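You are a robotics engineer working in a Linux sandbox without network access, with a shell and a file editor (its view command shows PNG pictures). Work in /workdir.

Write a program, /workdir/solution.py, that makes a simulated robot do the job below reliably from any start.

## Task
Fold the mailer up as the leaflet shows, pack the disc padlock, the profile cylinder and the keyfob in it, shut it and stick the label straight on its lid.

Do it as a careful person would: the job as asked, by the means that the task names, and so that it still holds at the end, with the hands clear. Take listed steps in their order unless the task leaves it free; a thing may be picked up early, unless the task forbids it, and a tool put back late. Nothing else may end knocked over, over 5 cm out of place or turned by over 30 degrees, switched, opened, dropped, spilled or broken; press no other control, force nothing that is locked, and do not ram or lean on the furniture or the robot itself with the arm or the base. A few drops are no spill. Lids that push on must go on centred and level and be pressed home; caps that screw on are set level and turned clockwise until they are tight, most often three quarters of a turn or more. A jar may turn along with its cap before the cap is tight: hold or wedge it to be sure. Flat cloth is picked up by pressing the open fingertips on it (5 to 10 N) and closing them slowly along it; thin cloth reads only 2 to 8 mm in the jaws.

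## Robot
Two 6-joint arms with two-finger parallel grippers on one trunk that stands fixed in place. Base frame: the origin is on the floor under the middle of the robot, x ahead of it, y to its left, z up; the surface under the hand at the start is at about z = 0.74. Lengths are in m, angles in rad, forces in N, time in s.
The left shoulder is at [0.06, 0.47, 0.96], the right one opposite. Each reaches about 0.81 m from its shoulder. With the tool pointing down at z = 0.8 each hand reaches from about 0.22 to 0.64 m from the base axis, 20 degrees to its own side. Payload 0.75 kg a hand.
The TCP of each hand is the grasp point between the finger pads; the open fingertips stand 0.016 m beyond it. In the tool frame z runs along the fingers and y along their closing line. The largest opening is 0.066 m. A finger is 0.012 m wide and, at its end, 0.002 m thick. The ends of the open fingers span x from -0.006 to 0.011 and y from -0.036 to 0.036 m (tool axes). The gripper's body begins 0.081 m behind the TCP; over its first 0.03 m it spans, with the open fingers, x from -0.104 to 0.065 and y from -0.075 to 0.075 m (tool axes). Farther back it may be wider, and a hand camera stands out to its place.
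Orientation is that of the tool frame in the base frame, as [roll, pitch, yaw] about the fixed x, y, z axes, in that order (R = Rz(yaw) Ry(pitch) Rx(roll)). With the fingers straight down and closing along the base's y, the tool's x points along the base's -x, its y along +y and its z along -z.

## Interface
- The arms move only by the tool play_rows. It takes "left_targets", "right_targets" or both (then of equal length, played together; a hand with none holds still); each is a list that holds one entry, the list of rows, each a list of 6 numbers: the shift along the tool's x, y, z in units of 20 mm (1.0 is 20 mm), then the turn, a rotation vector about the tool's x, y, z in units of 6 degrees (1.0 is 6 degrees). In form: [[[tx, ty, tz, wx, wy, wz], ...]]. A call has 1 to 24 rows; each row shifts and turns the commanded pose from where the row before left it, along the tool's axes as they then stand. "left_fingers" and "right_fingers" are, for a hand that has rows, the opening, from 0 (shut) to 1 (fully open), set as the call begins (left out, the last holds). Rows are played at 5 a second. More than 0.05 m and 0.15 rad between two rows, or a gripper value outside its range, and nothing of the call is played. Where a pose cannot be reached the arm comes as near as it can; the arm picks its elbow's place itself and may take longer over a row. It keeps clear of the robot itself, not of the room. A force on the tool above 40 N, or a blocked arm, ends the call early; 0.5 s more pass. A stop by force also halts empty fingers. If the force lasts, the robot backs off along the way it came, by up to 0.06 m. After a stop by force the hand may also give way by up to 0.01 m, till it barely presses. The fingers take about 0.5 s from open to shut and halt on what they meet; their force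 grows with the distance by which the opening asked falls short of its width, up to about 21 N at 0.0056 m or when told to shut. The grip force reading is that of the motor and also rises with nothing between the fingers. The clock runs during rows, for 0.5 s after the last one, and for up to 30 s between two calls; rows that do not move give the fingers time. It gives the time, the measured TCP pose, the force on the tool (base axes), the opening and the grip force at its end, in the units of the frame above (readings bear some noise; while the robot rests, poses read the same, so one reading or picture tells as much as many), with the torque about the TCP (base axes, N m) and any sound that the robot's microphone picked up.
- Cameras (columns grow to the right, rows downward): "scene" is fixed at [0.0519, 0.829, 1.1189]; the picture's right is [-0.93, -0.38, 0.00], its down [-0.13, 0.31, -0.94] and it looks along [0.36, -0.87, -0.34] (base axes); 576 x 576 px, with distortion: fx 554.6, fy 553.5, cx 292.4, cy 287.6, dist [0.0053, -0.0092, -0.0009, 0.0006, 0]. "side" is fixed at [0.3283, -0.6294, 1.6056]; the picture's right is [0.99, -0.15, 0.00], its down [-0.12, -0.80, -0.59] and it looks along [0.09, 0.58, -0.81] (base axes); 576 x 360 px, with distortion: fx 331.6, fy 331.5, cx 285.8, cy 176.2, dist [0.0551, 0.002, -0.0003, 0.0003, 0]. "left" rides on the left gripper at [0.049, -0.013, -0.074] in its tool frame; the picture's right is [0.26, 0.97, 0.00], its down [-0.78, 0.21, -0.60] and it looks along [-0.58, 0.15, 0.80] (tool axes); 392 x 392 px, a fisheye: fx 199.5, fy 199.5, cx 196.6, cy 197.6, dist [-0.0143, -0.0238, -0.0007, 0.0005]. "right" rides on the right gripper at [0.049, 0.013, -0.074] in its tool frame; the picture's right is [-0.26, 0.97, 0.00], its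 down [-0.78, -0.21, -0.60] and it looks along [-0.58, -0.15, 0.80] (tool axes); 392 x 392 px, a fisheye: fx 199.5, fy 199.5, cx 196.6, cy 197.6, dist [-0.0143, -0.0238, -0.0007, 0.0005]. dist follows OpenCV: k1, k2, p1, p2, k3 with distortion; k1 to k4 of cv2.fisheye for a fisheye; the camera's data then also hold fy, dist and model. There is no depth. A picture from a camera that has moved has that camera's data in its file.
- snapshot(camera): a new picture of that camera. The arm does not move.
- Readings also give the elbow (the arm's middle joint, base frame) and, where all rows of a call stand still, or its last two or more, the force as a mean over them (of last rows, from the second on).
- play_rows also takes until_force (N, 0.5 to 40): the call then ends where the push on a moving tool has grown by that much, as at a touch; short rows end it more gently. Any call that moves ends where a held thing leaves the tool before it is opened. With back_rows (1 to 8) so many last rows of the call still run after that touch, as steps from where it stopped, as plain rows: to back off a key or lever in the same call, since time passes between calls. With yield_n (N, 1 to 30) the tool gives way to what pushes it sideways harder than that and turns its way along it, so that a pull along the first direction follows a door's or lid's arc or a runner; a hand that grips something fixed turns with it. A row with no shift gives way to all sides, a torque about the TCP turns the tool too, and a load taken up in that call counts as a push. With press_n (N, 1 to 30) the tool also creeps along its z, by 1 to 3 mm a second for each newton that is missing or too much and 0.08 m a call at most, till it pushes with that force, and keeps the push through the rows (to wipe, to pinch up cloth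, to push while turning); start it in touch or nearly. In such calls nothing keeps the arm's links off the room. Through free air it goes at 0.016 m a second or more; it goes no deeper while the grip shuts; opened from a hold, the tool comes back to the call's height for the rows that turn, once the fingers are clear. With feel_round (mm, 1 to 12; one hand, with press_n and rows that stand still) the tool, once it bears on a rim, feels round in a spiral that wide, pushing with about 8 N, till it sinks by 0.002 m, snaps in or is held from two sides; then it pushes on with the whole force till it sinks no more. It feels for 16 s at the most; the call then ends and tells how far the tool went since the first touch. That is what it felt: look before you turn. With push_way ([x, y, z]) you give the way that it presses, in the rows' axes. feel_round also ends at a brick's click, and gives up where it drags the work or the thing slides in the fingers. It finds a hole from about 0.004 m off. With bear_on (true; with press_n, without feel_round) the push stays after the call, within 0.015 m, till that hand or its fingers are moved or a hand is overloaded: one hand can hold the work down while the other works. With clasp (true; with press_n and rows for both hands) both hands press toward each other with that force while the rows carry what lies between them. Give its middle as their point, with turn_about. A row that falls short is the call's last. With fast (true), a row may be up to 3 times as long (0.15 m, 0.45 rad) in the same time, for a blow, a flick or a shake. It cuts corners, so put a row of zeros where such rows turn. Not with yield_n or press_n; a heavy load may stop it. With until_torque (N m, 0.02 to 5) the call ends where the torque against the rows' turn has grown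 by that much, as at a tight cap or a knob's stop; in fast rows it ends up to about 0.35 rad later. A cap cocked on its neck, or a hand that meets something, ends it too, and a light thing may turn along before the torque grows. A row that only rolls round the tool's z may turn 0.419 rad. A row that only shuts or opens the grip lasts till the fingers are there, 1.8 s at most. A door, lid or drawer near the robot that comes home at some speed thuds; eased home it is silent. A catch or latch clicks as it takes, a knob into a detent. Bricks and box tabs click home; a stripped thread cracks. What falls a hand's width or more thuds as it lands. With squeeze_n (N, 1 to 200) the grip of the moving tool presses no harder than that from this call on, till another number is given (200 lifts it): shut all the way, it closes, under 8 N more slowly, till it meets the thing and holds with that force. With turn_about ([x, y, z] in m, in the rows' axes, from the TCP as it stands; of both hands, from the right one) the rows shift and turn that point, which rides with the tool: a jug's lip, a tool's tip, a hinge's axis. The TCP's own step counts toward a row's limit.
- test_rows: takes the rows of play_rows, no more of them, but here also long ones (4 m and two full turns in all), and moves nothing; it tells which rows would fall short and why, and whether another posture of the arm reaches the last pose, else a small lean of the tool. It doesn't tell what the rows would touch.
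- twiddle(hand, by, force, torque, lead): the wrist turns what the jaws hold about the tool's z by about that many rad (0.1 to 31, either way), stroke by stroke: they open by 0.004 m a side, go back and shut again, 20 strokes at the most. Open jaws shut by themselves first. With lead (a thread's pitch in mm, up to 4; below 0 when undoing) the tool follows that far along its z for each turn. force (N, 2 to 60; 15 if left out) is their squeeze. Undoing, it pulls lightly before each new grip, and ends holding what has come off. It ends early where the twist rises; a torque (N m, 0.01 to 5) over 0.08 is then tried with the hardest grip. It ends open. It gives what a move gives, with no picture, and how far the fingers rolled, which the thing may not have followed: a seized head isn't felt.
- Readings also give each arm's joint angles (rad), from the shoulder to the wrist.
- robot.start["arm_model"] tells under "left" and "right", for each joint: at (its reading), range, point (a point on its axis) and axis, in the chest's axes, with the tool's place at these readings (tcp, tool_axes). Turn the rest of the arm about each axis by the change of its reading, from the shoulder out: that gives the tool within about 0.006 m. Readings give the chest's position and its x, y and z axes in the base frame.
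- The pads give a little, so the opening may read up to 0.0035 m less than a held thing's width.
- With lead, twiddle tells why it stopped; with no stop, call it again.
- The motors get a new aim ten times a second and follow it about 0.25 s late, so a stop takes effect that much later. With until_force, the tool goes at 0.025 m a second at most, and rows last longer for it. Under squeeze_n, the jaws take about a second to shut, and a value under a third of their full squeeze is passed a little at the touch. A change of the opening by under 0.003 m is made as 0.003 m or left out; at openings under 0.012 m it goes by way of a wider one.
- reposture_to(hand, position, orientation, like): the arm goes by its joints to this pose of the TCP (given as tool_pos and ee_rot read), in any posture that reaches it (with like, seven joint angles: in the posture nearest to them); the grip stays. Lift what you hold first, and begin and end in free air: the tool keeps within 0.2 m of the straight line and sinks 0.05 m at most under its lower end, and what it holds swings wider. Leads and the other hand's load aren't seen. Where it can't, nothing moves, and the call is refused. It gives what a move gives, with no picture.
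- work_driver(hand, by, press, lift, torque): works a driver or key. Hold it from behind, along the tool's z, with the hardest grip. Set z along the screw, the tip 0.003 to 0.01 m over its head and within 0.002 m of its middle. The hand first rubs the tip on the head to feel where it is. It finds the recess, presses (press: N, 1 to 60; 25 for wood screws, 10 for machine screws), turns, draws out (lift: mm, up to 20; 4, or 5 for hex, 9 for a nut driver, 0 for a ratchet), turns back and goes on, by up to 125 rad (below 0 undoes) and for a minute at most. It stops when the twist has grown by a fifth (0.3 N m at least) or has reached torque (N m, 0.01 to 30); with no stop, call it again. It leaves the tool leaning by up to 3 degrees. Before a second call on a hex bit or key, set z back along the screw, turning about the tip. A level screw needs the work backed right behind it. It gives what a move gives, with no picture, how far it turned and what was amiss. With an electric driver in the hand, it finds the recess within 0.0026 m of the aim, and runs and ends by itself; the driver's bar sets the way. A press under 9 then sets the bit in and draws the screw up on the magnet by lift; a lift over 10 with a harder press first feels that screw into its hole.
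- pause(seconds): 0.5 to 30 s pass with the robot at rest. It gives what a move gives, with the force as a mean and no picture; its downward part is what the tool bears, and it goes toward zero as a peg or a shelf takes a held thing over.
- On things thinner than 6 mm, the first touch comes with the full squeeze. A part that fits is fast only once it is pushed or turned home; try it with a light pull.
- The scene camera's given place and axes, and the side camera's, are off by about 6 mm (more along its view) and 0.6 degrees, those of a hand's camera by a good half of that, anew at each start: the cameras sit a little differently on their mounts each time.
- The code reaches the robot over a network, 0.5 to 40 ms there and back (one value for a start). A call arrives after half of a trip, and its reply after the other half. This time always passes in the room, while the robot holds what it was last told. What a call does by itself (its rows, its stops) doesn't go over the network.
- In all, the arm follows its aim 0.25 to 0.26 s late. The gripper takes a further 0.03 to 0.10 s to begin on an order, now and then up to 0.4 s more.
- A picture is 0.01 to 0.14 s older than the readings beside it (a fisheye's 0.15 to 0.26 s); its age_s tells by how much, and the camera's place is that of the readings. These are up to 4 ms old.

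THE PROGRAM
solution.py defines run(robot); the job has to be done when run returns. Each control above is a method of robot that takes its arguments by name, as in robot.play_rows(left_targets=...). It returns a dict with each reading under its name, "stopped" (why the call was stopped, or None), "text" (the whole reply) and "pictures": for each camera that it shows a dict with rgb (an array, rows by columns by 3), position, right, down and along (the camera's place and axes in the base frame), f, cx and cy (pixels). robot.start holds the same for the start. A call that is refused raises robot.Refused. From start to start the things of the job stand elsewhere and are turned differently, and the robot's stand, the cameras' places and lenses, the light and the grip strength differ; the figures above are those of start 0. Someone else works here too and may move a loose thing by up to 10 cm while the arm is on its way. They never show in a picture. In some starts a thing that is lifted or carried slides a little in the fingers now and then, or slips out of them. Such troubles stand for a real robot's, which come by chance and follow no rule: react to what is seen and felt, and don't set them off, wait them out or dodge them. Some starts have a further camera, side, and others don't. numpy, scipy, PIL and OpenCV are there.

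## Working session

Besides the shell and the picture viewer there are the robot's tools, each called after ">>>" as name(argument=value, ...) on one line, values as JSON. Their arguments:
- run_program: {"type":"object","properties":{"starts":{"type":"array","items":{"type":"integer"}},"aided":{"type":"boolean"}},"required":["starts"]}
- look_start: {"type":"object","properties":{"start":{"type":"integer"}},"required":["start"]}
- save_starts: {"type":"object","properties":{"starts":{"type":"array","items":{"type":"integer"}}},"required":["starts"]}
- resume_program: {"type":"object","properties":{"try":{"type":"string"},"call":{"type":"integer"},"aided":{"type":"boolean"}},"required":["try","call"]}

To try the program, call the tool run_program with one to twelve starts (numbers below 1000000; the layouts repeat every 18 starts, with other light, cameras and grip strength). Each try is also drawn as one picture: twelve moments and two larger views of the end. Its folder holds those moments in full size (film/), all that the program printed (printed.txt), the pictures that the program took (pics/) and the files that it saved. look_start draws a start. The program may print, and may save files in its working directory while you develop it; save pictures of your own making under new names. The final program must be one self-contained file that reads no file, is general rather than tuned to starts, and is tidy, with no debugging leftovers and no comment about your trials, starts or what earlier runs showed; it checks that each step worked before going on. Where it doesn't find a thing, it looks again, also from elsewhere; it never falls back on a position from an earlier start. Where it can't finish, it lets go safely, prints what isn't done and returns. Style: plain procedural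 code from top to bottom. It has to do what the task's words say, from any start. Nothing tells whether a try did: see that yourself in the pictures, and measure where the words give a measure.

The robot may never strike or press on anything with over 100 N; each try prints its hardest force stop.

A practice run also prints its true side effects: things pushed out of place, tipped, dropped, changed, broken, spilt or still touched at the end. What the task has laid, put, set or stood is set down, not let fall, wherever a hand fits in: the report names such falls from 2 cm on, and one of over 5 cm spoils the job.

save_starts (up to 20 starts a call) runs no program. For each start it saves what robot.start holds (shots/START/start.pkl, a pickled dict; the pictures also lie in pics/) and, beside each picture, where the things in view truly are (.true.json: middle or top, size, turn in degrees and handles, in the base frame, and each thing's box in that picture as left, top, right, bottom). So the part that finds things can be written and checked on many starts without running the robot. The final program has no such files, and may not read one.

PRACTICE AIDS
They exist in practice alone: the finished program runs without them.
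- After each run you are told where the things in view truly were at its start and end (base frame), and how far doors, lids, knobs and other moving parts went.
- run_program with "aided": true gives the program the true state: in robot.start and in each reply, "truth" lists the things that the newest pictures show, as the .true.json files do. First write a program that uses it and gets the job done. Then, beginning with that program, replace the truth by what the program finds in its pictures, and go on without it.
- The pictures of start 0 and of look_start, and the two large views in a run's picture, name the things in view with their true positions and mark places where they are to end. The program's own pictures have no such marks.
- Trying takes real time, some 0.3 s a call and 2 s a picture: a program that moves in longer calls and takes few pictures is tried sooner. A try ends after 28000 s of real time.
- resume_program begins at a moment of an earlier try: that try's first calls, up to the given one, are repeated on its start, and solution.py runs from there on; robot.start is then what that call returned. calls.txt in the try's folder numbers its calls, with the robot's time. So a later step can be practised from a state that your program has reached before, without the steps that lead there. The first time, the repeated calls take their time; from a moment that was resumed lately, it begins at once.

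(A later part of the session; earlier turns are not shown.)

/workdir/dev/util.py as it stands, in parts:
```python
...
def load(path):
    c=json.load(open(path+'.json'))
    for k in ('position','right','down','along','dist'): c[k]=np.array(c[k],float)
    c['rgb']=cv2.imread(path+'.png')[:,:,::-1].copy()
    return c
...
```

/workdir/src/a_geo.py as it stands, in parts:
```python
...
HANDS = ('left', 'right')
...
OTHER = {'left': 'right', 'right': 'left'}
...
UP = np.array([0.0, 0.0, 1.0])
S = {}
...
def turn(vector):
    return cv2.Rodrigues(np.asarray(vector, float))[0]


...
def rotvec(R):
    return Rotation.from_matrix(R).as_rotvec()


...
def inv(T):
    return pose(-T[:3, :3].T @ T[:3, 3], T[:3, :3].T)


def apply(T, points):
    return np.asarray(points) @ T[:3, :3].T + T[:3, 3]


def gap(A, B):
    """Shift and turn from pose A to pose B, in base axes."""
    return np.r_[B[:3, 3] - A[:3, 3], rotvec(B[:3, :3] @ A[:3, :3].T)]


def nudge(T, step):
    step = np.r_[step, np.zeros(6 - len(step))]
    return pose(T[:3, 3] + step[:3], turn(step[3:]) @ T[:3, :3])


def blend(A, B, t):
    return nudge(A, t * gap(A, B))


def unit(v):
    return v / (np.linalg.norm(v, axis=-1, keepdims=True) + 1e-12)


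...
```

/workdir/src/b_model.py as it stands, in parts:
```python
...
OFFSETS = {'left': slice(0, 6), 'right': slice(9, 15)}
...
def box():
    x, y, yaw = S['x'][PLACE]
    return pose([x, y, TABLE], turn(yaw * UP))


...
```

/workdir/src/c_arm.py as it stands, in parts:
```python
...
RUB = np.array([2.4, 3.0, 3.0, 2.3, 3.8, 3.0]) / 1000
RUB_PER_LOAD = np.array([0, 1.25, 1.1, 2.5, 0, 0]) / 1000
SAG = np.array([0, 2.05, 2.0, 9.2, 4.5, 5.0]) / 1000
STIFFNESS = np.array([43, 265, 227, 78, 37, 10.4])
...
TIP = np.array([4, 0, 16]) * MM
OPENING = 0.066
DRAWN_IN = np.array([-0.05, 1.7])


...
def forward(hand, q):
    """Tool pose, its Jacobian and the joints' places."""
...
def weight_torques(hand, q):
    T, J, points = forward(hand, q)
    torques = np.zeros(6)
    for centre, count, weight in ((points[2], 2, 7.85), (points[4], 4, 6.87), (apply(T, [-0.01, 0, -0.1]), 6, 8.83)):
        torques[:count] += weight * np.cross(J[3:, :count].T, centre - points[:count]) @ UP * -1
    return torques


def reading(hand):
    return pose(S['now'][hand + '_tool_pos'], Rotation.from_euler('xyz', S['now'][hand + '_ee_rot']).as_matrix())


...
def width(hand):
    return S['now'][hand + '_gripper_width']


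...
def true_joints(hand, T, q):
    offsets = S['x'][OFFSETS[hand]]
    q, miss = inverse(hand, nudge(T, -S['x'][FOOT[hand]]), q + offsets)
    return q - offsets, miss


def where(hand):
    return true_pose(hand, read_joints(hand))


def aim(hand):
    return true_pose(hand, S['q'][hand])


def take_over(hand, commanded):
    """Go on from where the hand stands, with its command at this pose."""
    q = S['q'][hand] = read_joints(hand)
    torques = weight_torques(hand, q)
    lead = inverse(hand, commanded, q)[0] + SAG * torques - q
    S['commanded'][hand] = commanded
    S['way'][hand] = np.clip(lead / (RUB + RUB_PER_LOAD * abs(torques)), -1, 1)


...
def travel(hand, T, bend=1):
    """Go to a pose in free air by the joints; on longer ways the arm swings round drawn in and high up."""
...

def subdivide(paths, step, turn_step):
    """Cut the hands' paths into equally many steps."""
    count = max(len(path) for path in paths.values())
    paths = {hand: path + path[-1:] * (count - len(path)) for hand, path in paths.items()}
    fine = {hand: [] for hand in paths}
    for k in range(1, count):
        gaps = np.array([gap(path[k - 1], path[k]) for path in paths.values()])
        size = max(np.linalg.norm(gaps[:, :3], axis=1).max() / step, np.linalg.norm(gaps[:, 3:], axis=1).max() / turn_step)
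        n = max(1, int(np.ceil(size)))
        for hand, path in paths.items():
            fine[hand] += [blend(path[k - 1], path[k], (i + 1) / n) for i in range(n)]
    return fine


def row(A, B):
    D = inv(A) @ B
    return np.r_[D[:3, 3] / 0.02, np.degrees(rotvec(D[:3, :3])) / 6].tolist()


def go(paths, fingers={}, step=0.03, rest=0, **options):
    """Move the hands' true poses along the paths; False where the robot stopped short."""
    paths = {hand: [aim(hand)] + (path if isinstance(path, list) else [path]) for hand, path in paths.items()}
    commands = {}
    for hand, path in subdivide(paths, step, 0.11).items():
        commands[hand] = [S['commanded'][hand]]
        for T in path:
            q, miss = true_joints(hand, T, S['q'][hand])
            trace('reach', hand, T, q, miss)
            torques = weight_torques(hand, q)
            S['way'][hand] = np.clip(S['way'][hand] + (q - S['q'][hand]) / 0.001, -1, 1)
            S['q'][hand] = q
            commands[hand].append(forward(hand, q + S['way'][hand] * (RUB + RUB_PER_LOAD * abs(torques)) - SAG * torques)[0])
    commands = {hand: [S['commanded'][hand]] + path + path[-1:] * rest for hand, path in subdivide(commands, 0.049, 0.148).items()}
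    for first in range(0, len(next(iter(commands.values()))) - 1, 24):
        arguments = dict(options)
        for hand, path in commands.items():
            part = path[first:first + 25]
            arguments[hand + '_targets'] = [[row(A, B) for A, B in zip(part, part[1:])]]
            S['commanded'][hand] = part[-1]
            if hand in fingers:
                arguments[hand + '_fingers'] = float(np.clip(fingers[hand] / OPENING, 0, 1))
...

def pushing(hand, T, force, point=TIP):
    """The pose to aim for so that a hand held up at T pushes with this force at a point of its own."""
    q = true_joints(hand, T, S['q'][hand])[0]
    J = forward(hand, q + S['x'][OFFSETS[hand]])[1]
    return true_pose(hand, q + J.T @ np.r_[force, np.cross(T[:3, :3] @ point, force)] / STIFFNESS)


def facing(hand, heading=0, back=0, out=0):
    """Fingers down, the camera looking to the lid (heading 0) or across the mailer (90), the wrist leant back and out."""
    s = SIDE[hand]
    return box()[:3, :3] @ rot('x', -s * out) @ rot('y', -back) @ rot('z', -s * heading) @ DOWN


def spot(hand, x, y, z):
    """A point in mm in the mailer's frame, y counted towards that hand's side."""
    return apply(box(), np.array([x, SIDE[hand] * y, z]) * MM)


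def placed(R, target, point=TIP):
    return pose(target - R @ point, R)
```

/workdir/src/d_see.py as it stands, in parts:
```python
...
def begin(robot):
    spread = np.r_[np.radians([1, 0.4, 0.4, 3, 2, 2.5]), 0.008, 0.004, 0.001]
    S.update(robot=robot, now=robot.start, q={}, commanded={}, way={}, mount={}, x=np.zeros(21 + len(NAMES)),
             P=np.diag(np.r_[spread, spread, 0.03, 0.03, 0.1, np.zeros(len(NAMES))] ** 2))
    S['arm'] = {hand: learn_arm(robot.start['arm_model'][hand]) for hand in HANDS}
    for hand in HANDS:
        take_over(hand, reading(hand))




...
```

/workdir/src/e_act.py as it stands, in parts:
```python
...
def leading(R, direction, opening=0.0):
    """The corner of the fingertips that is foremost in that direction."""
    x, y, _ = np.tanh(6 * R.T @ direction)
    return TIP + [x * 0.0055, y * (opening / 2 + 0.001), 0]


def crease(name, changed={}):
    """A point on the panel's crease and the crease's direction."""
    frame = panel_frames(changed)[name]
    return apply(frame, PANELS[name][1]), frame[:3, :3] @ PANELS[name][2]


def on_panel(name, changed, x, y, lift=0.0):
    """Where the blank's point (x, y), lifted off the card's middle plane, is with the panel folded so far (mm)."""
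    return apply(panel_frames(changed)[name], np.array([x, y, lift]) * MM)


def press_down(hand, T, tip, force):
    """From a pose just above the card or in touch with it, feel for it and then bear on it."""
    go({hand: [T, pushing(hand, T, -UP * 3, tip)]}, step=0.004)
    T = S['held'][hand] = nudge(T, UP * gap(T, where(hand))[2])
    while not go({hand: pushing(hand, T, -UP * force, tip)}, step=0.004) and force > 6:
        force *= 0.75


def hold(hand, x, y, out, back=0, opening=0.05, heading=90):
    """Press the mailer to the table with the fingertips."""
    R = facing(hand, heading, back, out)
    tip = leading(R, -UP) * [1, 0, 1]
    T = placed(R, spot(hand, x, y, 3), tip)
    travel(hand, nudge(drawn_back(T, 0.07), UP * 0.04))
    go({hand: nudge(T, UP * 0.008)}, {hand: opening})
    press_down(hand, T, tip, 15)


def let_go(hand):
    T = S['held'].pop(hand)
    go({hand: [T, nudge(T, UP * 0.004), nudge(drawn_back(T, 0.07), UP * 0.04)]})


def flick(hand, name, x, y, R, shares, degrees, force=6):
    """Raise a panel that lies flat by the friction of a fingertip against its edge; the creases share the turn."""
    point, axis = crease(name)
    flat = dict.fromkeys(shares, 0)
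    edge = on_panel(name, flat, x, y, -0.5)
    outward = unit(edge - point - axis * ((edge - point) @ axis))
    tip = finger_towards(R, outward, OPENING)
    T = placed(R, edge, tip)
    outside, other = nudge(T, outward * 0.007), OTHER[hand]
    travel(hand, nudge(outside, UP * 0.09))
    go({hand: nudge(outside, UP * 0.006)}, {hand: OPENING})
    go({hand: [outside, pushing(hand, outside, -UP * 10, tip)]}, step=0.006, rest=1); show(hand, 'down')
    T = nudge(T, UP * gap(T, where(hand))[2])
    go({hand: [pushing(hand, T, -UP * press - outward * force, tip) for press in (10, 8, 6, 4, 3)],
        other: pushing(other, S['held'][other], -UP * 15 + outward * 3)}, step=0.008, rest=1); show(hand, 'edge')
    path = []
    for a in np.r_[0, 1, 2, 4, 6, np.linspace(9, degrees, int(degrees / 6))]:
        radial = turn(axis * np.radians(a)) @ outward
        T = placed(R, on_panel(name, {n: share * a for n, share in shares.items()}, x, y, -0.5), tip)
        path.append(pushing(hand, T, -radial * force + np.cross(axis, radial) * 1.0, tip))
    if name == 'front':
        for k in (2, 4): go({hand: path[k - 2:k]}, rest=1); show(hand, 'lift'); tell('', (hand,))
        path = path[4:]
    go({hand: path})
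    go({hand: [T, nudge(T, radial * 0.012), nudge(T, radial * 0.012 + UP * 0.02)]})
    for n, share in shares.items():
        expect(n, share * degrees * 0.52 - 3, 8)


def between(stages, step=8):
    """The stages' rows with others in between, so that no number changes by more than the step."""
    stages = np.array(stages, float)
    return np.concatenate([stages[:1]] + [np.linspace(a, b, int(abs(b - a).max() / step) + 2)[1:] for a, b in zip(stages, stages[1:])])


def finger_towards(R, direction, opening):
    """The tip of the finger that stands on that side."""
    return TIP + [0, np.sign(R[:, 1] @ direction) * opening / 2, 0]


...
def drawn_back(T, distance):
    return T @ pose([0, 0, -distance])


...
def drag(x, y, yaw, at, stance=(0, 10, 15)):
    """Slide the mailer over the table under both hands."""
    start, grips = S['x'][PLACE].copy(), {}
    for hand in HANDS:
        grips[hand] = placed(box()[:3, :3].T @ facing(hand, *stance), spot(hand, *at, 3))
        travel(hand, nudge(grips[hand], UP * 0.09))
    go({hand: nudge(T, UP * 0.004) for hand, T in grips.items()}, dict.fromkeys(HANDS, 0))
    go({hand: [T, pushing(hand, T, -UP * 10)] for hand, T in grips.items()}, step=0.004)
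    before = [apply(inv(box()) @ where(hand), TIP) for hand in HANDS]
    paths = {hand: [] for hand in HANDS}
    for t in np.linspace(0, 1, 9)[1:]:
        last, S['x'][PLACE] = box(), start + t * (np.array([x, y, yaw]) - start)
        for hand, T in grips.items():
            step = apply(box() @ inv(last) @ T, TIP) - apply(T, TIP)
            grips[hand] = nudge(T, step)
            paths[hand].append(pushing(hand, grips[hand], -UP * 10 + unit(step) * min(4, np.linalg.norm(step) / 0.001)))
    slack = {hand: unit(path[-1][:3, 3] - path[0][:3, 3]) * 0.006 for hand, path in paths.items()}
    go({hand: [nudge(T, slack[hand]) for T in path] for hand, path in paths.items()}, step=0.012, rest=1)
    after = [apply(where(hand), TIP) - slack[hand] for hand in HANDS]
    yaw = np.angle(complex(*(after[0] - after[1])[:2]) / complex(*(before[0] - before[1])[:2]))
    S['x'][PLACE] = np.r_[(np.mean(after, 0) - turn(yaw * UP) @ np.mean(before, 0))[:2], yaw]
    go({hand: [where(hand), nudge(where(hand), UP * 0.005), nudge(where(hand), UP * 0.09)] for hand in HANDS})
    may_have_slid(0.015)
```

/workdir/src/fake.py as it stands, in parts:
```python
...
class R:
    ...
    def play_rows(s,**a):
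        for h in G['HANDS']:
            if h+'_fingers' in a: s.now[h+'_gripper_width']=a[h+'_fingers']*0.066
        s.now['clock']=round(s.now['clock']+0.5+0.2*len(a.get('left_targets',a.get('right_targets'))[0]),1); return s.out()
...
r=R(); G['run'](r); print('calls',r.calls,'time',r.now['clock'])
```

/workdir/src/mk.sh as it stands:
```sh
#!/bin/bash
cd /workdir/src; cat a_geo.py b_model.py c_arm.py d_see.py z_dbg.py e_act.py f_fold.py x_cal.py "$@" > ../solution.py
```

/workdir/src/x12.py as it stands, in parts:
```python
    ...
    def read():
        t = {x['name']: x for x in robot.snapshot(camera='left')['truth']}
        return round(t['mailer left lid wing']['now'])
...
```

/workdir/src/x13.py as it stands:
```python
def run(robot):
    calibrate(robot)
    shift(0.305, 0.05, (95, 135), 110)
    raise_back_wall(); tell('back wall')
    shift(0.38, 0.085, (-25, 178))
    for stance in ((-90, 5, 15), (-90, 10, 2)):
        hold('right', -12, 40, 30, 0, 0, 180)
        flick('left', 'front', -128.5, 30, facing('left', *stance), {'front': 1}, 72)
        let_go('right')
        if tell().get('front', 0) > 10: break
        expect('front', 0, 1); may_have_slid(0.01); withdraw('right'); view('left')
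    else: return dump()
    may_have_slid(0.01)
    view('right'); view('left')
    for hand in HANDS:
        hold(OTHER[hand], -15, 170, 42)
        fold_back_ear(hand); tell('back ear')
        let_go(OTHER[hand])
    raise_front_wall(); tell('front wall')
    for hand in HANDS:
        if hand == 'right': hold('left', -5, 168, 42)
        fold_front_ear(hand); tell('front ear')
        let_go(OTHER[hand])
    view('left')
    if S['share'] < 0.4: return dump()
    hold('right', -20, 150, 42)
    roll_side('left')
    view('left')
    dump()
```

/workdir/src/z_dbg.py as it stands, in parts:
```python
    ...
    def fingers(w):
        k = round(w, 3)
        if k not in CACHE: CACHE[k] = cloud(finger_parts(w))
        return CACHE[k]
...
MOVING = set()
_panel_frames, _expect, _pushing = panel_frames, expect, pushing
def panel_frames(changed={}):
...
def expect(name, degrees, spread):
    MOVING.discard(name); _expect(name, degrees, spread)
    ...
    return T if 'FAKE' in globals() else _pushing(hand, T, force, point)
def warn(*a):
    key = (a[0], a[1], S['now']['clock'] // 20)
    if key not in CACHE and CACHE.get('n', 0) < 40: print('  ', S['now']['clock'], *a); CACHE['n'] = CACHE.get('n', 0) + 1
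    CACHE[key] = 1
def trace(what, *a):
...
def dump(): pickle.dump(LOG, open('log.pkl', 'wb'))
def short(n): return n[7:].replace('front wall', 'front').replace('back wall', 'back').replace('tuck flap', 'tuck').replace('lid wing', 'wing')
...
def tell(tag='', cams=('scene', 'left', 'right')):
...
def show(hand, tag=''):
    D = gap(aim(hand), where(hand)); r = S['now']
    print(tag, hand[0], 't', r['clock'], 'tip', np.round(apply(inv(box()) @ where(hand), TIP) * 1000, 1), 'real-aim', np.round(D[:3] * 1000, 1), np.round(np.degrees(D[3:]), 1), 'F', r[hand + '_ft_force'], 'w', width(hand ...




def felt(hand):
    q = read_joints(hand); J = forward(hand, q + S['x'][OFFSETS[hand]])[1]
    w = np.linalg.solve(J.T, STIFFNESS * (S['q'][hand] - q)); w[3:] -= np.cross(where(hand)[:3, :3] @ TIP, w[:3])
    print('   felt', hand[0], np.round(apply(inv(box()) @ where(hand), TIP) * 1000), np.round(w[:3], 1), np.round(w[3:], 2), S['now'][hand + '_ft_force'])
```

>>> run_program(starts=[12], aided=true)

```text
start 12: the program ran to its end; ended at 264 s after 170 calls; force stops 0; side effects: none; picture: runs/029_start12/film.png
truly, at the start (base frame, m): mailer middle [0.336, 0.004, 0.741], turned -64.0 degrees; disc padlock middle [0.687, 0.405, 0.749], turned -6.0 degrees; mailer inside top [0.34, 0.006, 0.743], turned -64.0 degrees; profile cylinder middle [0.541, 0.304, 0.748], turned 146.0 degrees; keyfob middle [0.681, 0.216, 0.748], turned 13.0 degrees; label middle [0.5, -0.33, 0.815], turned -95.0 degrees; mailer right outer wall middle [0.396, -0.119, 0.741], turned to 0.0 degrees (shut 90.0, open 0.0); mailer front wall middle [0.251, -0.038, 0.741], turned to 0.0 degrees (shut 90.0, open 0.0); mailer left lid wing middle [0.454, 0.192, 0.741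], turned to 0.0 degrees (shut 90.0, open 0.0); mailer back wall middle [0.422, 0.046, 0.741], turned to -0.0 degrees (shut 90.0, open 0.0); mailer right front ear middle [0.308, -0.152, 0.741], turned to -0.0 degrees (shut 90.0, open 0.0); mailer right wall top middle [0.412, -0.152, 0.741], turned to 0.0 degrees (shut 90.0, open 0.0); mailer right back ear middle [0.476, -0.07, 0.741], turned to 0.0 degrees (shut 90.0, open 0.0); mailer left back ear middle [0.364, 0.159, 0.741], turned to 0.0 degrees (shut 90.0, open 0.0); mailer right inner wall middle [0.428, -0.185, 0.741], turned to 0.0 degrees (shut 90.0, open 0.0); mailer left outer wall middle [0.276, 0.127, 0.741], turned to 0.0 degrees (shut 90.0, open 0.0)
truly, at the end (base frame, m): mailer middle [0.382, 0.084, 0.742], turned -93.0 degrees; disc padlock middle [0.687, 0.405, 0.749], turned -6.0 degrees; mailer inside top [0.386, 0.084, 0.743], turned -93.0 degrees; profile cylinder middle [0.541, 0.304, 0.748], turned 146.0 degrees; keyfob middle [0.681, 0.216, 0.748], turned 13.0 degrees; label middle [0.5, -0.33, 0.815], turned -95.0 degrees; mailer left inner wall middle [0.395, 0.294, 0.742], turned to 0.1 degrees (shut 90.0, open 0.0); mailer left wall top middle [0.392, 0.258, 0.742], turned to -0.1 degrees (shut 90.0, open 0.0); mailer left outer wall middle [0.39, 0.221, 0.742], turned to 0.0 degrees (shut 90.0, open 0.0); mailer left front ear middle [0.296, 0.217, 0.742], turned to 0.0 degrees (shut 90.0, open 0.0); mailer left back ear middle [0.483, 0.206, 0.742], turned to 0.0 degrees (shut 90.0, open 0.0); mailer front wall middle [0.287, 0.09, 0.742], turned to 0.0 degrees (shut 90.0, open 0.0); mailer left lid wing middle [0.578, 0.19, 0.742], turned to 0.6 degrees (shut 90.0, open 0.0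); mailer back wall middle [0.477, 0.078, 0.742], turned to -0.0 degrees (shut 90.0, open 0.0); mailer lid middle [0.57, 0.073, 0.742], turned to 0.0 degrees (shut 90.0, open 0.0); mailer right front ear middle [0.28, -0.037, 0.742], turned to 0.0 degrees (shut 90.0, open 0.0)
truly, parts that move: mailer right outer wall turns from 90 (shut) to 0 (open) degrees: 0 at the start, -0.1 to 0 on the way, 0 at the end; mailer front wall turns from 90 (shut) to 0 (open) degrees: 0 at the start, 0 to 1.7 on the way, 0 at the end; mailer left lid wing turns from 90 (shut) to 0 (open) degrees: 0 at the start, 0 to 2.7 on the way, 0.6 at the end; mailer back wall turns from 90 (shut) to 0 (open) degrees: -0 at the start, -0 to -0 on the way, -0 at the end; mailer right front ear turns from 90 (shut) to 0 (open) degrees: -0 at the start, -0 to -0 on the way, 0 at the end; mailer right wall top turns from 90 (shut) to 0 (open) degrees: 0 at the start, -0.1 to 0.9 on the way, -0.1 at the end; mailer right back ear turns from 90 (shut) to 0 (open) degrees: 0 at the start, 0 to 0 on the way, 0 at the end; mailer left back ear turns from 90 (shut) to 0 (open) degrees: 0 at the start, 0 to 0 on the way, 0 at the end
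look left 0.96 [0.315 0.042 0.068] 
look right 0.97 [0.316 0.042 0.069] 
look left 0.94 [0.302 0.05  0.007] 
look right 0.98 [0.303 0.05  0.008] 
down l t 84.7 tip [199.7 127.1  11.2] real-aim [ 7.  -3.3 13.3] [-0.9 -1.3  0.6] F [6.3, -3.5, 17.2] w 0.0653
edge l t 87.2 tip [200.3 116.2  14.1] real-aim [18.  25.3  3.7] [ 0.6 -0.6  2.5] F [-8.1, 14.3, -0.7] w 0.0659
top t160 (-4 3 0 tilt 0) 
back wall t168 (-4 4 0 tilt 0) 
look left 0.78 [0.381 0.087 0.003] back=72 lid=5 LBE=-5 LW=4 RBE=-8
look right 0.82 [0.381 0.086 0.003] back=71 lid=6 LBE=-5 LW=4 RBE=-8
down l t 208.3 tip [-104.2   31.2    4.9] real-aim [ 3.6 -6.9  9.6] [-1.5 -0.5  0.7] F [1.0, -2.5, 19.5] w 0.0658
edge l t 210.7 tip [-90.   31.    7.4] real-aim [-16.   -7.3   1. ] [ 0.   0.6 -1.8] F [-8.2, -1.7, -2.0] w 0.0659
lift l t 211.9 tip [-88.7  31.    7.5] real-aim [-17.   -4.6  -2.4] [ 0.6  0.7 -2. ] F [-7.6, -1.1, -6.4] w 0.0659
 t211 (1 0 -2 tilt 0) 
lift l t 213.1 tip [-71.3  38.4  12.5] real-aim [-0.1  2.6 -0.7] [0.3 0.1 0.1] F [-1.1, 1.9, -6.1] w 0.0659
 t213 (1 0 -2 tilt 0) 
 t219 (1 1 -2 tilt 0) 
look left 0.79 [ 0.385  0.085 -0.047] back=71 lid=6 LBE=-5 LW=4 RBE=-8
down l t 244.0 tip [-103.    29.9    7. ] real-aim [ 3.4 -7.   8.3] [-1.3 -0.7  0.1] F [2.7, -6.7, 16.7] w 0.0654
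edge l t 246.4 tip [-93.1  33.5   7.7] real-aim [-15.5  -5.1   0.2] [ 0.5  0.4 -2.1] F [-10.9, 5.1, -1.6] w 0.0659
lift l t 247.5 tip [-93.   33.4   7.8] real-aim [-16.9  -2.7  -3.8] [ 1.1  0.7 -2.4] F [-8.7, 0.9, -5.6] w 0.0659
 t247 (-3 -1 0 tilt 0) 
lift l t 248.7 tip [-92.8  33.4   9.3] real-aim [-16.9  -3.   -5.6] [ 1.   0.7 -2.4] F [-7.8, 0.1, -8.5] w 0.0659
 t248 (-3 -1 0 tilt 0) front=2
 t255 (-3 -1 0 tilt 0) 
look left 0.78 [ 0.385  0.082 -0.068] back=71 lid=6 LBE=-5 LW=4 RBE=-8
```

```bash
cd /workdir/src && python3 - <<'E'
s=open('e_act.py').read()
a=s.index("def flick("); b=s.index("def between")
s=s[:a]+'''def push_braced(hand, stages, tip, **options):
    """Go through the stages (pose, force) while the holding hand pushes the other way, so that the mailer stays."""
    other = OTHER[hand]
    return go({hand: [pushing(hand, T, force, tip) for T, force in stages],
               other: [pushing(other, S['held'][other], -UP * 15 - force * [0.6, 0.6, 0]) for _, force in stages]}, **options)


def flick(hand, name, x, y, R, shares, degrees, force=8):
    """Raise a panel that lies flat by the friction of a fingertip against its edge; the creases share the turn."""
    point, axis = crease(name)
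    edge = on_panel(name, dict.fromkeys(shares, 0), x, y, -1.5)
    outward = unit(edge - point - axis * ((edge - point) @ axis))
    tip = finger_towards(R, outward, OPENING)
    outside = placed(R, edge + outward * 0.006, tip)
    travel(hand, nudge(outside, UP * 0.09))
    go({hand: nudge(outside, UP * 0.006)}, {hand: OPENING})
    go({hand: [outside, pushing(hand, outside, -UP * 10, tip)]}, step=0.006, rest=1); show(hand, 'down')
    sunk = UP * gap(outside, where(hand))[2]
    T = placed(R, edge + sunk, tip)
    push_braced(hand, [(T, -UP * 10 - outward * force)], tip, step=0.012, rest=1); show(hand, 'edge')
    stages = [(T, -UP * press - outward * force) for press in (7, 4, 2)]
    for a in np.r_[0, 2, 4, np.linspace(8, degrees, int(degrees / 6))]:
        radial = turn(axis * np.radians(a)) @ outward
        T = placed(R, on_panel(name, {n: share * a for n, share in shares.items()}, x, y, -1.5) + sunk, tip)
        stages.append((T, -radial * force + np.cross(axis, radial)))
    if name == 'front':
        for k in (4, 2, 2): push_braced(hand, stages[:k], tip, rest=1); show(hand, 'lift'); tell('', (hand,)); stages = stages[k:]
    push_braced(hand, stages + [(nudge(T, radial * 0.012 + UP * rise), np.zeros(3)) for rise in (0, 0.02)], tip)
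    for n, share in shares.items():
        expect(n, share * degrees * 0.52 - 3, 8)


'''+s[b:]
open('e_act.py','w').write(s)
s=open('f_fold.py').read()
s=s.replace("    let_go('right')\n    hold('right', -20, 60, 30)","    let_go('right')\n    if tell('wing', ('left',)).get('left wing', 0) < 20: dump(); raise SystemExit\n    hold('right', -20, 60, 30)")
open('f_fold.py','w').write(s)
s=open('x13.py').read()
s=s.replace("((-90, 5, 15), (-90, 10, 2))","((-90, 10, 2), (-90, 10, 2))").replace("{'front': 1}, 72)","{'front': 1}, 72, 11)")
open('x13.py','w').write(s)
E
./mk.sh x13.py && python3 fake.py 12 | grep -v '^--' | grep -v feeder
```

```text
   120.4 CLOSE slab left 8 [-102.   30.    6.]
   244.3 CLOSE left front ear left 7 [-37.  81.  30.]
0.0
calls 213 time 251.1
```

>>> run_program(starts=[12], aided=true)

```text
start 12: the program ran to its end; ended at 95 s after 66 calls; force stops 0; side effects: none; picture: runs/030_start12/film.png
truly, at the start (base frame, m): mailer middle [0.336, 0.004, 0.741], turned -64.0 degrees; disc padlock middle [0.687, 0.405, 0.749], turned -6.0 degrees; mailer inside top [0.34, 0.006, 0.743], turned -64.0 degrees; profile cylinder middle [0.541, 0.304, 0.748], turned 146.0 degrees; keyfob middle [0.681, 0.216, 0.748], turned 13.0 degrees; label middle [0.5, -0.33, 0.815], turned -95.0 degrees; mailer right outer wall middle [0.396, -0.119, 0.741], turned to 0.0 degrees (shut 90.0, open 0.0); mailer front wall middle [0.251, -0.038, 0.741], turned to 0.0 degrees (shut 90.0, open 0.0); mailer left lid wing middle [0.454, 0.192, 0.741], turned to 0.0 degrees (shut 90.0, open 0.0); mailer back wall middle [0.422, 0.046, 0.741], turned to -0.0 degrees (shut 90.0, open 0.0); mailer right front ear middle [0.308, -0.152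, 0.741], turned to -0.0 degrees (shut 90.0, open 0.0); mailer right wall top middle [0.412, -0.152, 0.741], turned to 0.0 degrees (shut 90.0, open 0.0); mailer right back ear middle [0.476, -0.07, 0.741], turned to 0.0 degrees (shut 90.0, open 0.0); mailer left back ear middle [0.364, 0.159, 0.741], turned to 0.0 degrees (shut 90.0, open 0.0); mailer right inner wall middle [0.428, -0.185, 0.741], turned to 0.0 degrees (shut 90.0, open 0.0); mailer left outer wall middle [0.276, 0.127, 0.741], turned to 0.0 degrees (shut 90.0, open 0.0)
truly, at the end (base frame, m): mailer middle [0.294, 0.052, 0.742], turned -91.0 degrees; disc padlock middle [0.687, 0.405, 0.749], turned -6.0 degrees; mailer inside top [0.298, 0.052, 0.743], turned -91.0 degrees; profile cylinder middle [0.541, 0.304, 0.748], turned 146.0 degrees; keyfob middle [0.681, 0.216, 0.748], turned 13.0 degrees; label middle [0.5, -0.33, 0.815], turned -95.0 degrees; mailer right lid wing middle [0.482, -0.066, 0.742], turned to 0.1 degrees (shut 90.0, open 0.0); mailer left lid wing middle [0.484, 0.168, 0.744], turned to 5.8 degrees (shut 90.0, open 0.0); mailer lid middle [0.483, 0.051, 0.741], turned to 0.0 degrees (shut 90.0, open 0.0); mailer right back ear middle [0.387, -0.076, 0.742], turned to 0.0 degrees (shut 90.0, open 0.0); mailer tuck flap middle [0.572, 0.05, 0.742], turned to 0.0 degrees (shut 90.0, open 0.0); mailer back wall middle [0.389, 0.052, 0.741], turned to -0.0 degrees (shut 90.0, open 0.0); mailer left back ear middle [0.389, 0.179, 0.742], turned to 0.0 degrees (shut 90.0, open 0.0); mailer right outer wall middle [0.293, -0.085, 0.742], turned to 0.0 degrees (shut 90.0, open 0.0); mailer right wall top middle [0.293, -0.121, 0.742], turned to 0.0 degrees (shut 90.0, open 0.0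); mailer right inner wall middle [0.292, -0.158, 0.742], turned to 0.0 degrees (shut 90.0, open 0.0)
truly, parts that move: mailer right outer wall turns from 90 (shut) to 0 (open) degrees: 0 at the start, 0 to 0 on the way, 0 at the end; mailer front wall turns from 90 (shut) to 0 (open) degrees: 0 at the start, 0 to 0 on the way, -0 at the end; mailer left lid wing turns from 90 (shut) to 0 (open) degrees: 0 at the start, 0 to 5.8 on the way, 5.8 at the end; mailer back wall turns from 90 (shut) to 0 (open) degrees: -0 at the start, -0 to -0 on the way, -0 at the end; mailer right front ear turns from 90 (shut) to 0 (open) degrees: -0 at the start, -0 to -0 on the way, 0 at the end; mailer right wall top turns from 90 (shut) to 0 (open) degrees: 0 at the start, 0 to 0 on the way, 0 at the end; mailer right back ear turns from 90 (shut) to 0 (open) degrees: 0 at the start, 0 to 0 on the way, 0 at the end; mailer left back ear turns from 90 (shut) to 0 (open) degrees: 0 at the start, 0 to 0 on the way, 0 at the end
look left 0.97 [0.315 0.043 0.053] 
look right 0.98 [0.316 0.044 0.054] 
look left 0.95 [0.303 0.05  0.006] 
look right 0.98 [0.303 0.051 0.005] 
down l t 85.6 tip [199.7 125.2  11.3] real-aim [ 7.  -4.2 14.5] [-1.1 -1.4  0.4] F [0.1, -0.8, 16.5] w 0.065
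edge l t 87.3 tip [200.4 120.5  11.2] real-aim [28.6 36.1  8.7] [ 0.4 -0.8  4.7] F [-12.3, 19.1, 19.2] w 0.0659
wing t94 (-9 1 -1 tilt 0) LW=6
```

```bash
cd /workdir/src && python3 - <<'E'
s=open('c_arm.py').read()
a=s.index("def subdivide"); b=s.index("def facing")
s=s[:a]+'''def subdivide(paths, step, turn_step):
    """Cut the hands' paths of (pose, force) into equally many steps."""
    count = max(len(path) for path in paths.values())
    paths = {hand: path + path[-1:] * (count - len(path)) for hand, path in paths.items()}
    fine = {hand: [] for hand in paths}
    for k in range(1, count):
        pairs = {hand: (*path[k - 1], *path[k]) for hand, path in paths.items()}
        changes = [np.r_[gap(A, B), g - f].reshape(3, 3) for A, f, B, g in pairs.values()]
        n = max(1, int(np.ceil((np.linalg.norm(changes, axis=2) / [step, turn_step, 2.5]).max())))
        for hand, (A, f, B, g) in pairs.items():
            fine[hand] += [(blend(A, B, t), f + t * (g - f)) for t in np.arange(1, n + 1) / n]
    return fine


def row(A, B):
    D = inv(A) @ B
    return np.r_[D[:3, 3] / 0.02, np.degrees(rotvec(D[:3, :3])) / 6].tolist()


def command_for(hand, T, force):
    """The next command on the hand's way, for it to be at T and push with that force at its fingertips."""
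    q, miss = true_joints(hand, T, S['q'][hand])
    trace('reach', hand, T, q, miss)
    torques, J = weight_torques(hand, q), forward(hand, q + S['x'][OFFSETS[hand]])[1]
    S['way'][hand] = np.clip(S['way'][hand] + (q - S['q'][hand]) / 0.001, -1, 1)
    S['q'][hand], S['force'][hand] = q, force
    push = J.T @ np.r_[force, np.cross(T[:3, :3] @ TIP, force)] / STIFFNESS
    return forward(hand, q + S['way'][hand] * (RUB + RUB_PER_LOAD * abs(torques)) - SAG * torques + push)[0]


def go(paths, fingers={}, step=0.03, rest=0, **options):
    """Move the hands along their paths of true poses, or of (pose, force); False where the robot stopped short."""
    paths = {hand: [(aim(hand), S['force'][hand])] + [point if isinstance(point, tuple) else (point, NO_FORCE)
                                                      for point in (path if isinstance(path, list) else [path])]
             for hand, path in paths.items()}
    commands = {hand: [(T, NO_FORCE) for T in [S['commanded'][hand]] + [command_for(hand, *point) for point in path]]
                for hand, path in subdivide(paths, step, 0.11).items()}
    commands = {hand: [S['commanded'][hand]] + [T for T, _ in path + path[-1:] * rest]
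                for hand, path in subdivide(commands, 0.049, 0.148).items()}
    for first in range(0, len(next(iter(commands.values()))) - 1, 24):
        arguments = dict(options)
        for hand, path in commands.items():
            part = path[first:first + 25]
            arguments[hand + '_targets'] = [[row(A, B) for A, B in zip(part, part[1:])]]
            S['commanded'][hand] = part[-1]
            if hand in fingers:
                arguments[hand + '_fingers'] = float(np.clip(fingers[hand] / OPENING, 0, 1))
        S['now'] = S['robot'].play_rows(**arguments)
        trace('played')
        if S['now']['stopped'] or 'out of reach' in S['now']['text']:
            for hand in HANDS:
                take_over(hand, reading(hand))
            return False
    return True


'''+s[b:]
s=s.replace("    S['commanded'][hand] = commanded\n","    S['commanded'][hand], S['force'][hand] = commanded, NO_FORCE\n").replace("OPENING = 0.066\n","OPENING = 0.066\nNO_FORCE = np.zeros(3)\n")
open('c_arm.py','w').write(s)
s=open('d_see.py').read()
s=s.replace("way={}, mount={}","way={}, force={}, mount={}")
open('d_see.py','w').write(s)
s=open('z_dbg.py').read()
s=s.replace("_panel_frames, _expect, _pushing = panel_frames, expect, pushing","_panel_frames, _expect = panel_frames, expect")
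a=s.index("def pushing"); b=s.index("def warn")
s=s[:a]+s[b:]
s=s[:s.index("def felt")]
open('z_dbg.py','w').write(s)

s=open('e_act.py').read()
a=s.index("def press_down"); b=s.index("def between")
s=s[:a]+'''def hold(hand, x, y, out, back=0, opening=0.05, heading=90):
    """Press the mailer to the table with the fingertips."""
    R = facing(hand, heading, back, out)
    T = placed(R, spot(hand, x, y, 3), leading(R, -UP) * [1, 0, 1])
    travel(hand, nudge(drawn_back(T, 0.07), UP * 0.04))
    go({hand: nudge(T, UP * 0.008)}, {hand: opening})
    go({hand: [T, (T, -UP * 15)]}, step=0.004)


def let_go(hand):
    T = aim(hand)
    go({hand: [T, nudge(T, UP * 0.004), nudge(drawn_back(T, 0.07), UP * 0.04)]})


def push_braced(hand, stages, **options):
    """Go through the stages (pose, force) while the holding hand pushes the other way, so that the mailer stays."""
    other = OTHER[hand]
    return go({hand: stages, other: [(aim(other), -UP * 15 - force * [0.5, 0.5, 0]) for _, force in stages]}, **options)


def flick(hand, name, x, y, R, shares, degrees, force=7):
    """Raise a panel that lies flat by the friction of a fingertip against its edge; the creases share the turn."""
    point, axis = crease(name)
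    edge = on_panel(name, dict.fromkeys(shares, 0), x, y, -1.5)
    outward = unit(edge - point - axis * ((edge - point) @ axis))
    tip = finger_towards(R, outward, OPENING)
    outside = placed(R, edge + outward * 0.006, tip)
    travel(hand, nudge(outside, UP * 0.09))
    go({hand: nudge(outside, UP * 0.006)}, {hand: OPENING})
    go({hand: [outside, (outside, -UP * 6)]}, step=0.004, rest=1); show(hand, 'down')
    sunk = UP * gap(outside, where(hand))[2]
    T = placed(R, edge + sunk, tip)
    push_braced(hand, [(T, -UP * 6 - outward * force)], rest=1); show(hand, 'edge')
    stages = []
    for a in np.r_[1, 3, 5, np.linspace(8, degrees, int(degrees / 6))]:
        radial = turn(axis * np.radians(a)) @ outward
        T = placed(R, on_panel(name, {n: share * a for n, share in shares.items()}, x, y, -1.5) + sunk, tip)
        stages.append((T, -radial * force + np.cross(axis, radial) * 1.5))
    for k in (2, 2, 3): push_braced(hand, stages[:k]); show(hand, 'lift'); tell('', (hand,)); stages = stages[k:]
    push_braced(hand, stages + [(nudge(T, radial * 0.012 + UP * rise), NO_FORCE) for rise in (0, 0.02)])
    for n, share in shares.items():
        expect(n, share * degrees * 0.52 - 3, 8)


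'''+s[b:]
s=s.replace("[T, pushing(hand, T, -UP * 10)]","[T, (T, -UP * 10)]").replace("paths[hand].append(pushing(hand, grips[hand], -UP * 10 + unit(step) * min(4, np.linalg.norm(step) / 0.001)))","paths[hand].append((grips[hand], -UP * 10 + unit(step) * min(4, np.linalg.norm(step) / 0.001)))")
s=s.replace("unit(path[-1][:3, 3] - path[0][:3, 3]) * 0.006","unit(gap(path[0][0], path[-1][0])[:3]) * 0.006").replace("[nudge(T, slack[hand]) for T in path]","[(nudge(T, slack[hand]), force) for T, force in path]")
open('e_act.py','w').write(s)
s=open('x13.py').read()
s=s.replace("72, 11)","72, 10)")
open('x13.py','w').write(s)
s=open('z_dbg.py').read()
s=s.replace("print(tag, hand[0], 't', r['clock'], 'tip', np.round(apply(inv(box()) @ where(hand), TIP) * 1000, 1), 'real-aim', np.round(D[:3] * 1000, 1), np.round(np.degrees(D[3:]), 1), 'F', r[hand + '_ft_force'], 'w', width(hand))",
 "print(tag, hand[0], '%d: %.0f %.0f %.1f err %.1f %.1f %.1f F %d %d %d w %.0f' % (r['clock'], *apply(inv(box()) @ where(hand), TIP) * 1000, *D[:3] * 1000, *r[hand + '_ft_force'], width(hand) * 1000))")
open('z_dbg.py','w').write(s)
E
grep -n "pushing\|held" *.py | grep -v '^x[0-9]*.py'; ./mk.sh x13.py && python3 fake.py 12 | grep -v '^--' | grep -v feeder
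```

```text
x_cal.py:4:    begin(robot); S['held'] = {}
   130.3 CLOSE slab left 8 [-102.   30.    6.]
   263.8 CLOSE left front ear left 7 [-37.  81.  30.]
0.0
calls 210 time 270.6
```

>>> run_program(starts=[12], aided=true)

```text
start 12: the program ran to its end; ended at 265 s after 173 calls; force stops 0; side effects: none; picture: runs/031_start12/film.png
truly, at the start (base frame, m): mailer middle [0.336, 0.004, 0.741], turned -64.0 degrees; disc padlock middle [0.687, 0.405, 0.749], turned -6.0 degrees; mailer inside top [0.34, 0.006, 0.743], turned -64.0 degrees; profile cylinder middle [0.541, 0.304, 0.748], turned 146.0 degrees; keyfob middle [0.681, 0.216, 0.748], turned 13.0 degrees; label middle [0.5, -0.33, 0.815], turned -95.0 degrees; mailer right outer wall middle [0.396, -0.119, 0.741], turned to 0.0 degrees (shut 90.0, open 0.0); mailer front wall middle [0.251, -0.038, 0.741], turned to 0.0 degrees (shut 90.0, open 0.0); mailer left lid wing middle [0.454, 0.192, 0.741], turned to 0.0 degrees (shut 90.0, open 0.0); mailer back wall middle [0.422, 0.046, 0.741], turned to -0.0 degrees (shut 90.0, open 0.0); mailer right front ear middle [0.308, -0.152, 0.741], turned to -0.0 degrees (shut 90.0, open 0.0); mailer right wall top middle [0.412, -0.152, 0.741], turned to 0.0 degrees (shut 90.0, open 0.0); mailer right back ear middle [0.476, -0.07, 0.741], turned to 0.0 degrees (shut 90.0, open 0.0); mailer left back ear middle [0.364, 0.159, 0.741], turned to 0.0 degrees (shut 90.0, open 0.0); mailer right inner wall middle [0.428, -0.185, 0.741], turned to 0.0 degrees (shut 90.0, open 0.0); mailer left outer wall middle [0.276, 0.127, 0.741], turned to 0.0 degrees (shut 90.0, open 0.0)
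truly, at the end (base frame, m): mailer middle [0.396, 0.089, 0.741], turned -97.0 degrees; disc padlock middle [0.687, 0.405, 0.749], turned -6.0 degrees; mailer inside top [0.4, 0.088, 0.743], turned -97.0 degrees; profile cylinder middle [0.541, 0.304, 0.748], turned 146.0 degrees; keyfob middle [0.681, 0.216, 0.748], turned 13.0 degrees; label middle [0.5, -0.33, 0.815], turned -95.0 degrees; mailer left inner wall middle [0.42, 0.297, 0.742], turned to 0.1 degrees (shut 90.0, open 0.0); mailer left wall top middle [0.416, 0.261, 0.742], turned to -0.1 degrees (shut 90.0, open 0.0); mailer left outer wall middle [0.411, 0.225, 0.742], turned to 0.0 degrees (shut 90.0, open 0.0); mailer left lid wing middle [0.491, 0.195, 0.867], turned to 5.0 degrees (shut 90.0, open 0.0); mailer left front ear middle [0.317, 0.226, 0.742], turned to 0.0 degrees (shut 90.0, open 0.0); mailer left back ear middle [0.481, 0.207, 0.772], turned to -7.0 degrees (shut 90.0, open 0.0); mailer lid middle [0.479, 0.079, 0.866], turned to 2.8 degrees (shut 90.0, open 0.0); mailer front wall middle [0.302, 0.1, 0.742], turned to 0.2 degrees (shut 90.0, open 0.0); mailer back wall middle [0.464, 0.081, 0.774], turned to 78.4 degrees (shut 90.0, open 0.0); mailer tuck flap middle [0.493, 0.077, 0.955], turned to 0.0 degrees (shut 90.0, open 0.0)
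truly, parts that move: mailer right outer wall turns from 90 (shut) to 0 (open) degrees: 0 at the start, 0 to 0.1 on the way, 0 at the end; mailer front wall turns from 90 (shut) to 0 (open) degrees: 0 at the start, 0 to 4.8 on the way, 0.2 at the end; mailer left lid wing turns from 90 (shut) to 0 (open) degrees: 0 at the start, -26.6 to 50.6 on the way, 5 at the end; mailer back wall turns from 90 (shut) to 0 (open) degrees: -0 at the start, -0 to 84 on the way, 78.4 at the end; mailer right front ear turns from 90 (shut) to 0 (open) degrees: -0 at the start, -0 to 0.2 on the way, 0.2 at the end; mailer right wall top turns from 90 (shut) to 0 (open) degrees: 0 at the start, -0.1 to 0.5 on the way, -0.1 at the end; mailer right back ear turns from 90 (shut) to 0 (open) degrees: 0 at the start, -18 to 0 on the way, -7 at the end; mailer left back ear turns from 90 (shut) to 0 (open) degrees: 0 at the start, -7 to 0 on the way, -7 at the end
look left 0.99 [0.316 0.043 0.059] 
look right 0.98 [0.316 0.044 0.059] 
look left 0.95 [0.303 0.051 0.003] 
look right 0.97 [0.303 0.051 0.003] 
down l 85: 199 125 11.2 err -1.1 -0.2 1.1 F -5 3 15 w 66
edge l 86: 199 119 11.3 err -1.0 -0.2 -0.0 F -8 16 12 w 66
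lift l 87: 199 119 11.8 err -1.2 -0.6 -2.6 F 0 10 -7 w 66
 t87 (-4 3 1 tilt 0) 
lift l 88: 199 119 16.6 err -1.2 -0.3 -2.9 F -1 11 -6 w 66
 t88 (-4 3 0 tilt 0) LW=6
lift l 89: 199 114 33.3 err -1.2 0.0 -3.4 F -1 12 -3 w 66
 t89 (-4 3 0 tilt 0) LW=23
wing t96 (-4 3 0 tilt 0) LW=42
top t160 (-4 3 1 tilt 0) back=146 LW=-27 RBE=-18
back wall t170 (-3 3 0 tilt 0) back=86 LBE=-7 LW=5 RBE=-7
look left 0.89 [0.384 0.089 0.02 ] back=81 lid=12 LBE=-8 LW=4 RBE=-9
look right 0.95 [0.385 0.088 0.02 ] back=81 lid=13 LBE=-8 LW=-7 RBE=-9
down l 209: -101 30 6.9 err 1.0 -0.3 1.3 F 2 -3 16 w 66
edge l 211: -96 31 6.7 err 0.0 0.5 -0.3 F -19 5 14 w 66
lift l 212: -86 37 7.7 err 10.2 6.9 -2.8 F -11 2 -8 w 66
 t212 (4 0 -3 tilt 0) back=79 lid=3 RBE=-7
lift l 213: -85 37 12.5 err 10.1 6.5 -3.9 F -11 0 -9 w 66
 t213 (4 0 -3 tilt 0) back=79 front=5 lid=3 RBE=-7
lift l 214: -55 47 35.8 err 33.9 17.4 -0.2 F 0 1 -5 w 66
 t214 (3 0 -4 tilt 0) back=79 lid=3 RBE=-7
 t221 (4 2 -4 tilt 0) back=78 lid=3 RBE=-7
look left 0.91 [ 0.392  0.088 -0.054] back=81 lid=13 LBE=-8 LW=-7 RBE=-9
down l 245: -103 31 6.7 err -1.4 0.5 1.1 F -1 3 16 w 66
edge l 246: -97 31 6.6 err -0.6 1.3 -0.3 F -21 7 12 w 66
lift l 247: -87 37 7.3 err 8.8 6.5 -3.0 F -11 4 -7 w 66
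 t247 (2 -2 -3 tilt 0) back=78 lid=3 RBE=-7
lift l 248: -87 37 11.0 err 8.9 6.5 -5.2 F -11 2 -9 w 66
 t248 (2 -2 -3 tilt 0) back=78 front=4 lid=3 RBE=-7
lift l 250: -60 47 37.1 err 30.8 14.8 1.2 F -1 1 -5 w 66
 t250 (3 -2 -3 tilt 0) back=78 lid=3 RBE=-7
 t256 (4 1 -4 tilt 0) back=78 lid=3 RBE=-7
look left 0.89 [ 0.398  0.087 -0.122] back=81 lid=13 LBE=-8 LW=-7 RBE=-9
```

```bash
cd /workdir && cat > dev/tau.py <<'E'
import sys,pickle,numpy as np,glob
G={}; d=glob.glob(f'/workdir/runs/{sys.argv[1]}*')[0]; exec(open(d+'/solution.py').read(),G); S=G['S']
G['trace']=lambda *a:None
L=pickle.load(open(d+'/log.pkl','rb')); t0,t1=float(sys.argv[2]),float(sys.argv[3]); h=sys.argv[4]
for e in L:
    if e[0]=='picture': S.update(e[2])
    if e[0]=='move' and t0<=e[1]['clock']<=t1:
        S['now']=e[1]; S['q']=e[2]; q=G['read_joints'](h); T=G['where'](h); p=G['apply'](T,G['TIP'])
        J=G['forward'](h,q)[1]; r=np.linalg.norm(J[:2,0])
        tau=G['STIFFNESS']*(S['q'][h]-q)
        print(e[1]['clock'],np.round(G['apply'](G['inv'](G['box']()),p)*1000),'tangential',np.round(J[:2,0]/r,2),'F %.2f'%(tau[0]/r),'tau',np.round(tau,2))
E
python3 dev/tau.py 028 87 94 left; echo; python3 dev/tau.py 028 104 168 left; echo;  python3 dev/tau.py 027 258 271 right
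```

```text
87.1 [199. 117.  12.] tangential [-0.55 -0.83] F 4.48 tau [ 2.36  1.32 -0.3   1.1  -0.2   0.02]
91.7 [199.  61.  70.] tangential [-0.62 -0.79] F 0.57 tau [ 0.32  3.13  2.05  0.56 -0.11 -0.1 ]
92.8 [200.  63. 102.] tangential [-0.62 -0.79] F 0.17 tau [ 0.1   0.94 -1.78 -0.02  0.3   0.04]

110.6 [195. 113.  28.] tangential [-0.57 -0.82] F -0.00 tau [-0.    0.87 -0.36 -0.12  0.05  0.04]
112.1 [195. 113.  28.] tangential [-0.57 -0.82] F -0.02 tau [-0.01  0.69 -0.26 -0.38  0.1   0.1 ]
117.5 [148. 124. 104.] tangential [-0.6 -0.8] F 0.42 tau [ 0.2   0.42 -0.88 -0.18 -0.    0.06]
119.2 [148. 124. 104.] tangential [-0.6 -0.8] F 0.47 tau [ 0.22  0.02 -0.32  0.13  0.02  0.01]
124.7 [149. 124. 104.] tangential [-0.6 -0.8] F 0.43 tau [ 0.2   0.12 -0.09  0.01  0.11  0.02]
126.0 [149. 124. 104.] tangential [-0.6 -0.8] F 0.43 tau [ 0.2   0.08 -0.01  0.03  0.11  0.02]
127.5 [149. 124. 104.] tangential [-0.6 -0.8] F 0.38 tau [ 0.18 -0.16  0.34  0.01  0.13  0.01]
132.9 [-25. 127. 104.] tangential [-0.79 -0.61] F 13.54 tau [  4.77 -23.42  11.57   0.32  -9.14  -2.19]
134.7 [-46. 125.  84.] tangential [-0.82 -0.57] F 2.65 tau [ 0.91  5.38 -0.75  0.94 -0.55  0.22]
164.5 [ 55. 127. 136.] tangential [-0.69 -0.72] F 0.72 tau [ 0.29  1.41  0.11  0.36 -0.   -0.16]
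165.8 [ 56. 127. 137.] tangential [-0.69 -0.72] F 0.65 tau [ 0.26  1.7   0.24  0.09  0.04 -0.12]
166.7 [ 51. 185. 138.] tangential [-0.61 -0.79] F 0.20 tau [ 0.07  1.36  0.51 -0.48 -0.11 -0.02]

261.3 [  90. -139.   34.] tangential [-0.68  0.73] F -0.00 tau [-0.    1.44 -0.71  0.24 -0.24 -0.09]
265.6 [ 42. -55.  19.] tangential [-0.81  0.59] F -0.64 tau [-0.39  0.28  0.71 -0.67  0.09  0.1 ]
266.6 [ 43. -54.  18.] tangential [-0.81  0.59] F -1.16 tau [-0.7  -0.04  1.84 -0.69  0.07  0.1 ]
267.5 [ 41. -55.  19.] tangential [-0.81  0.59] F -1.73 tau [-1.05  1.07  0.93 -0.4  -0.04  0.09]
```

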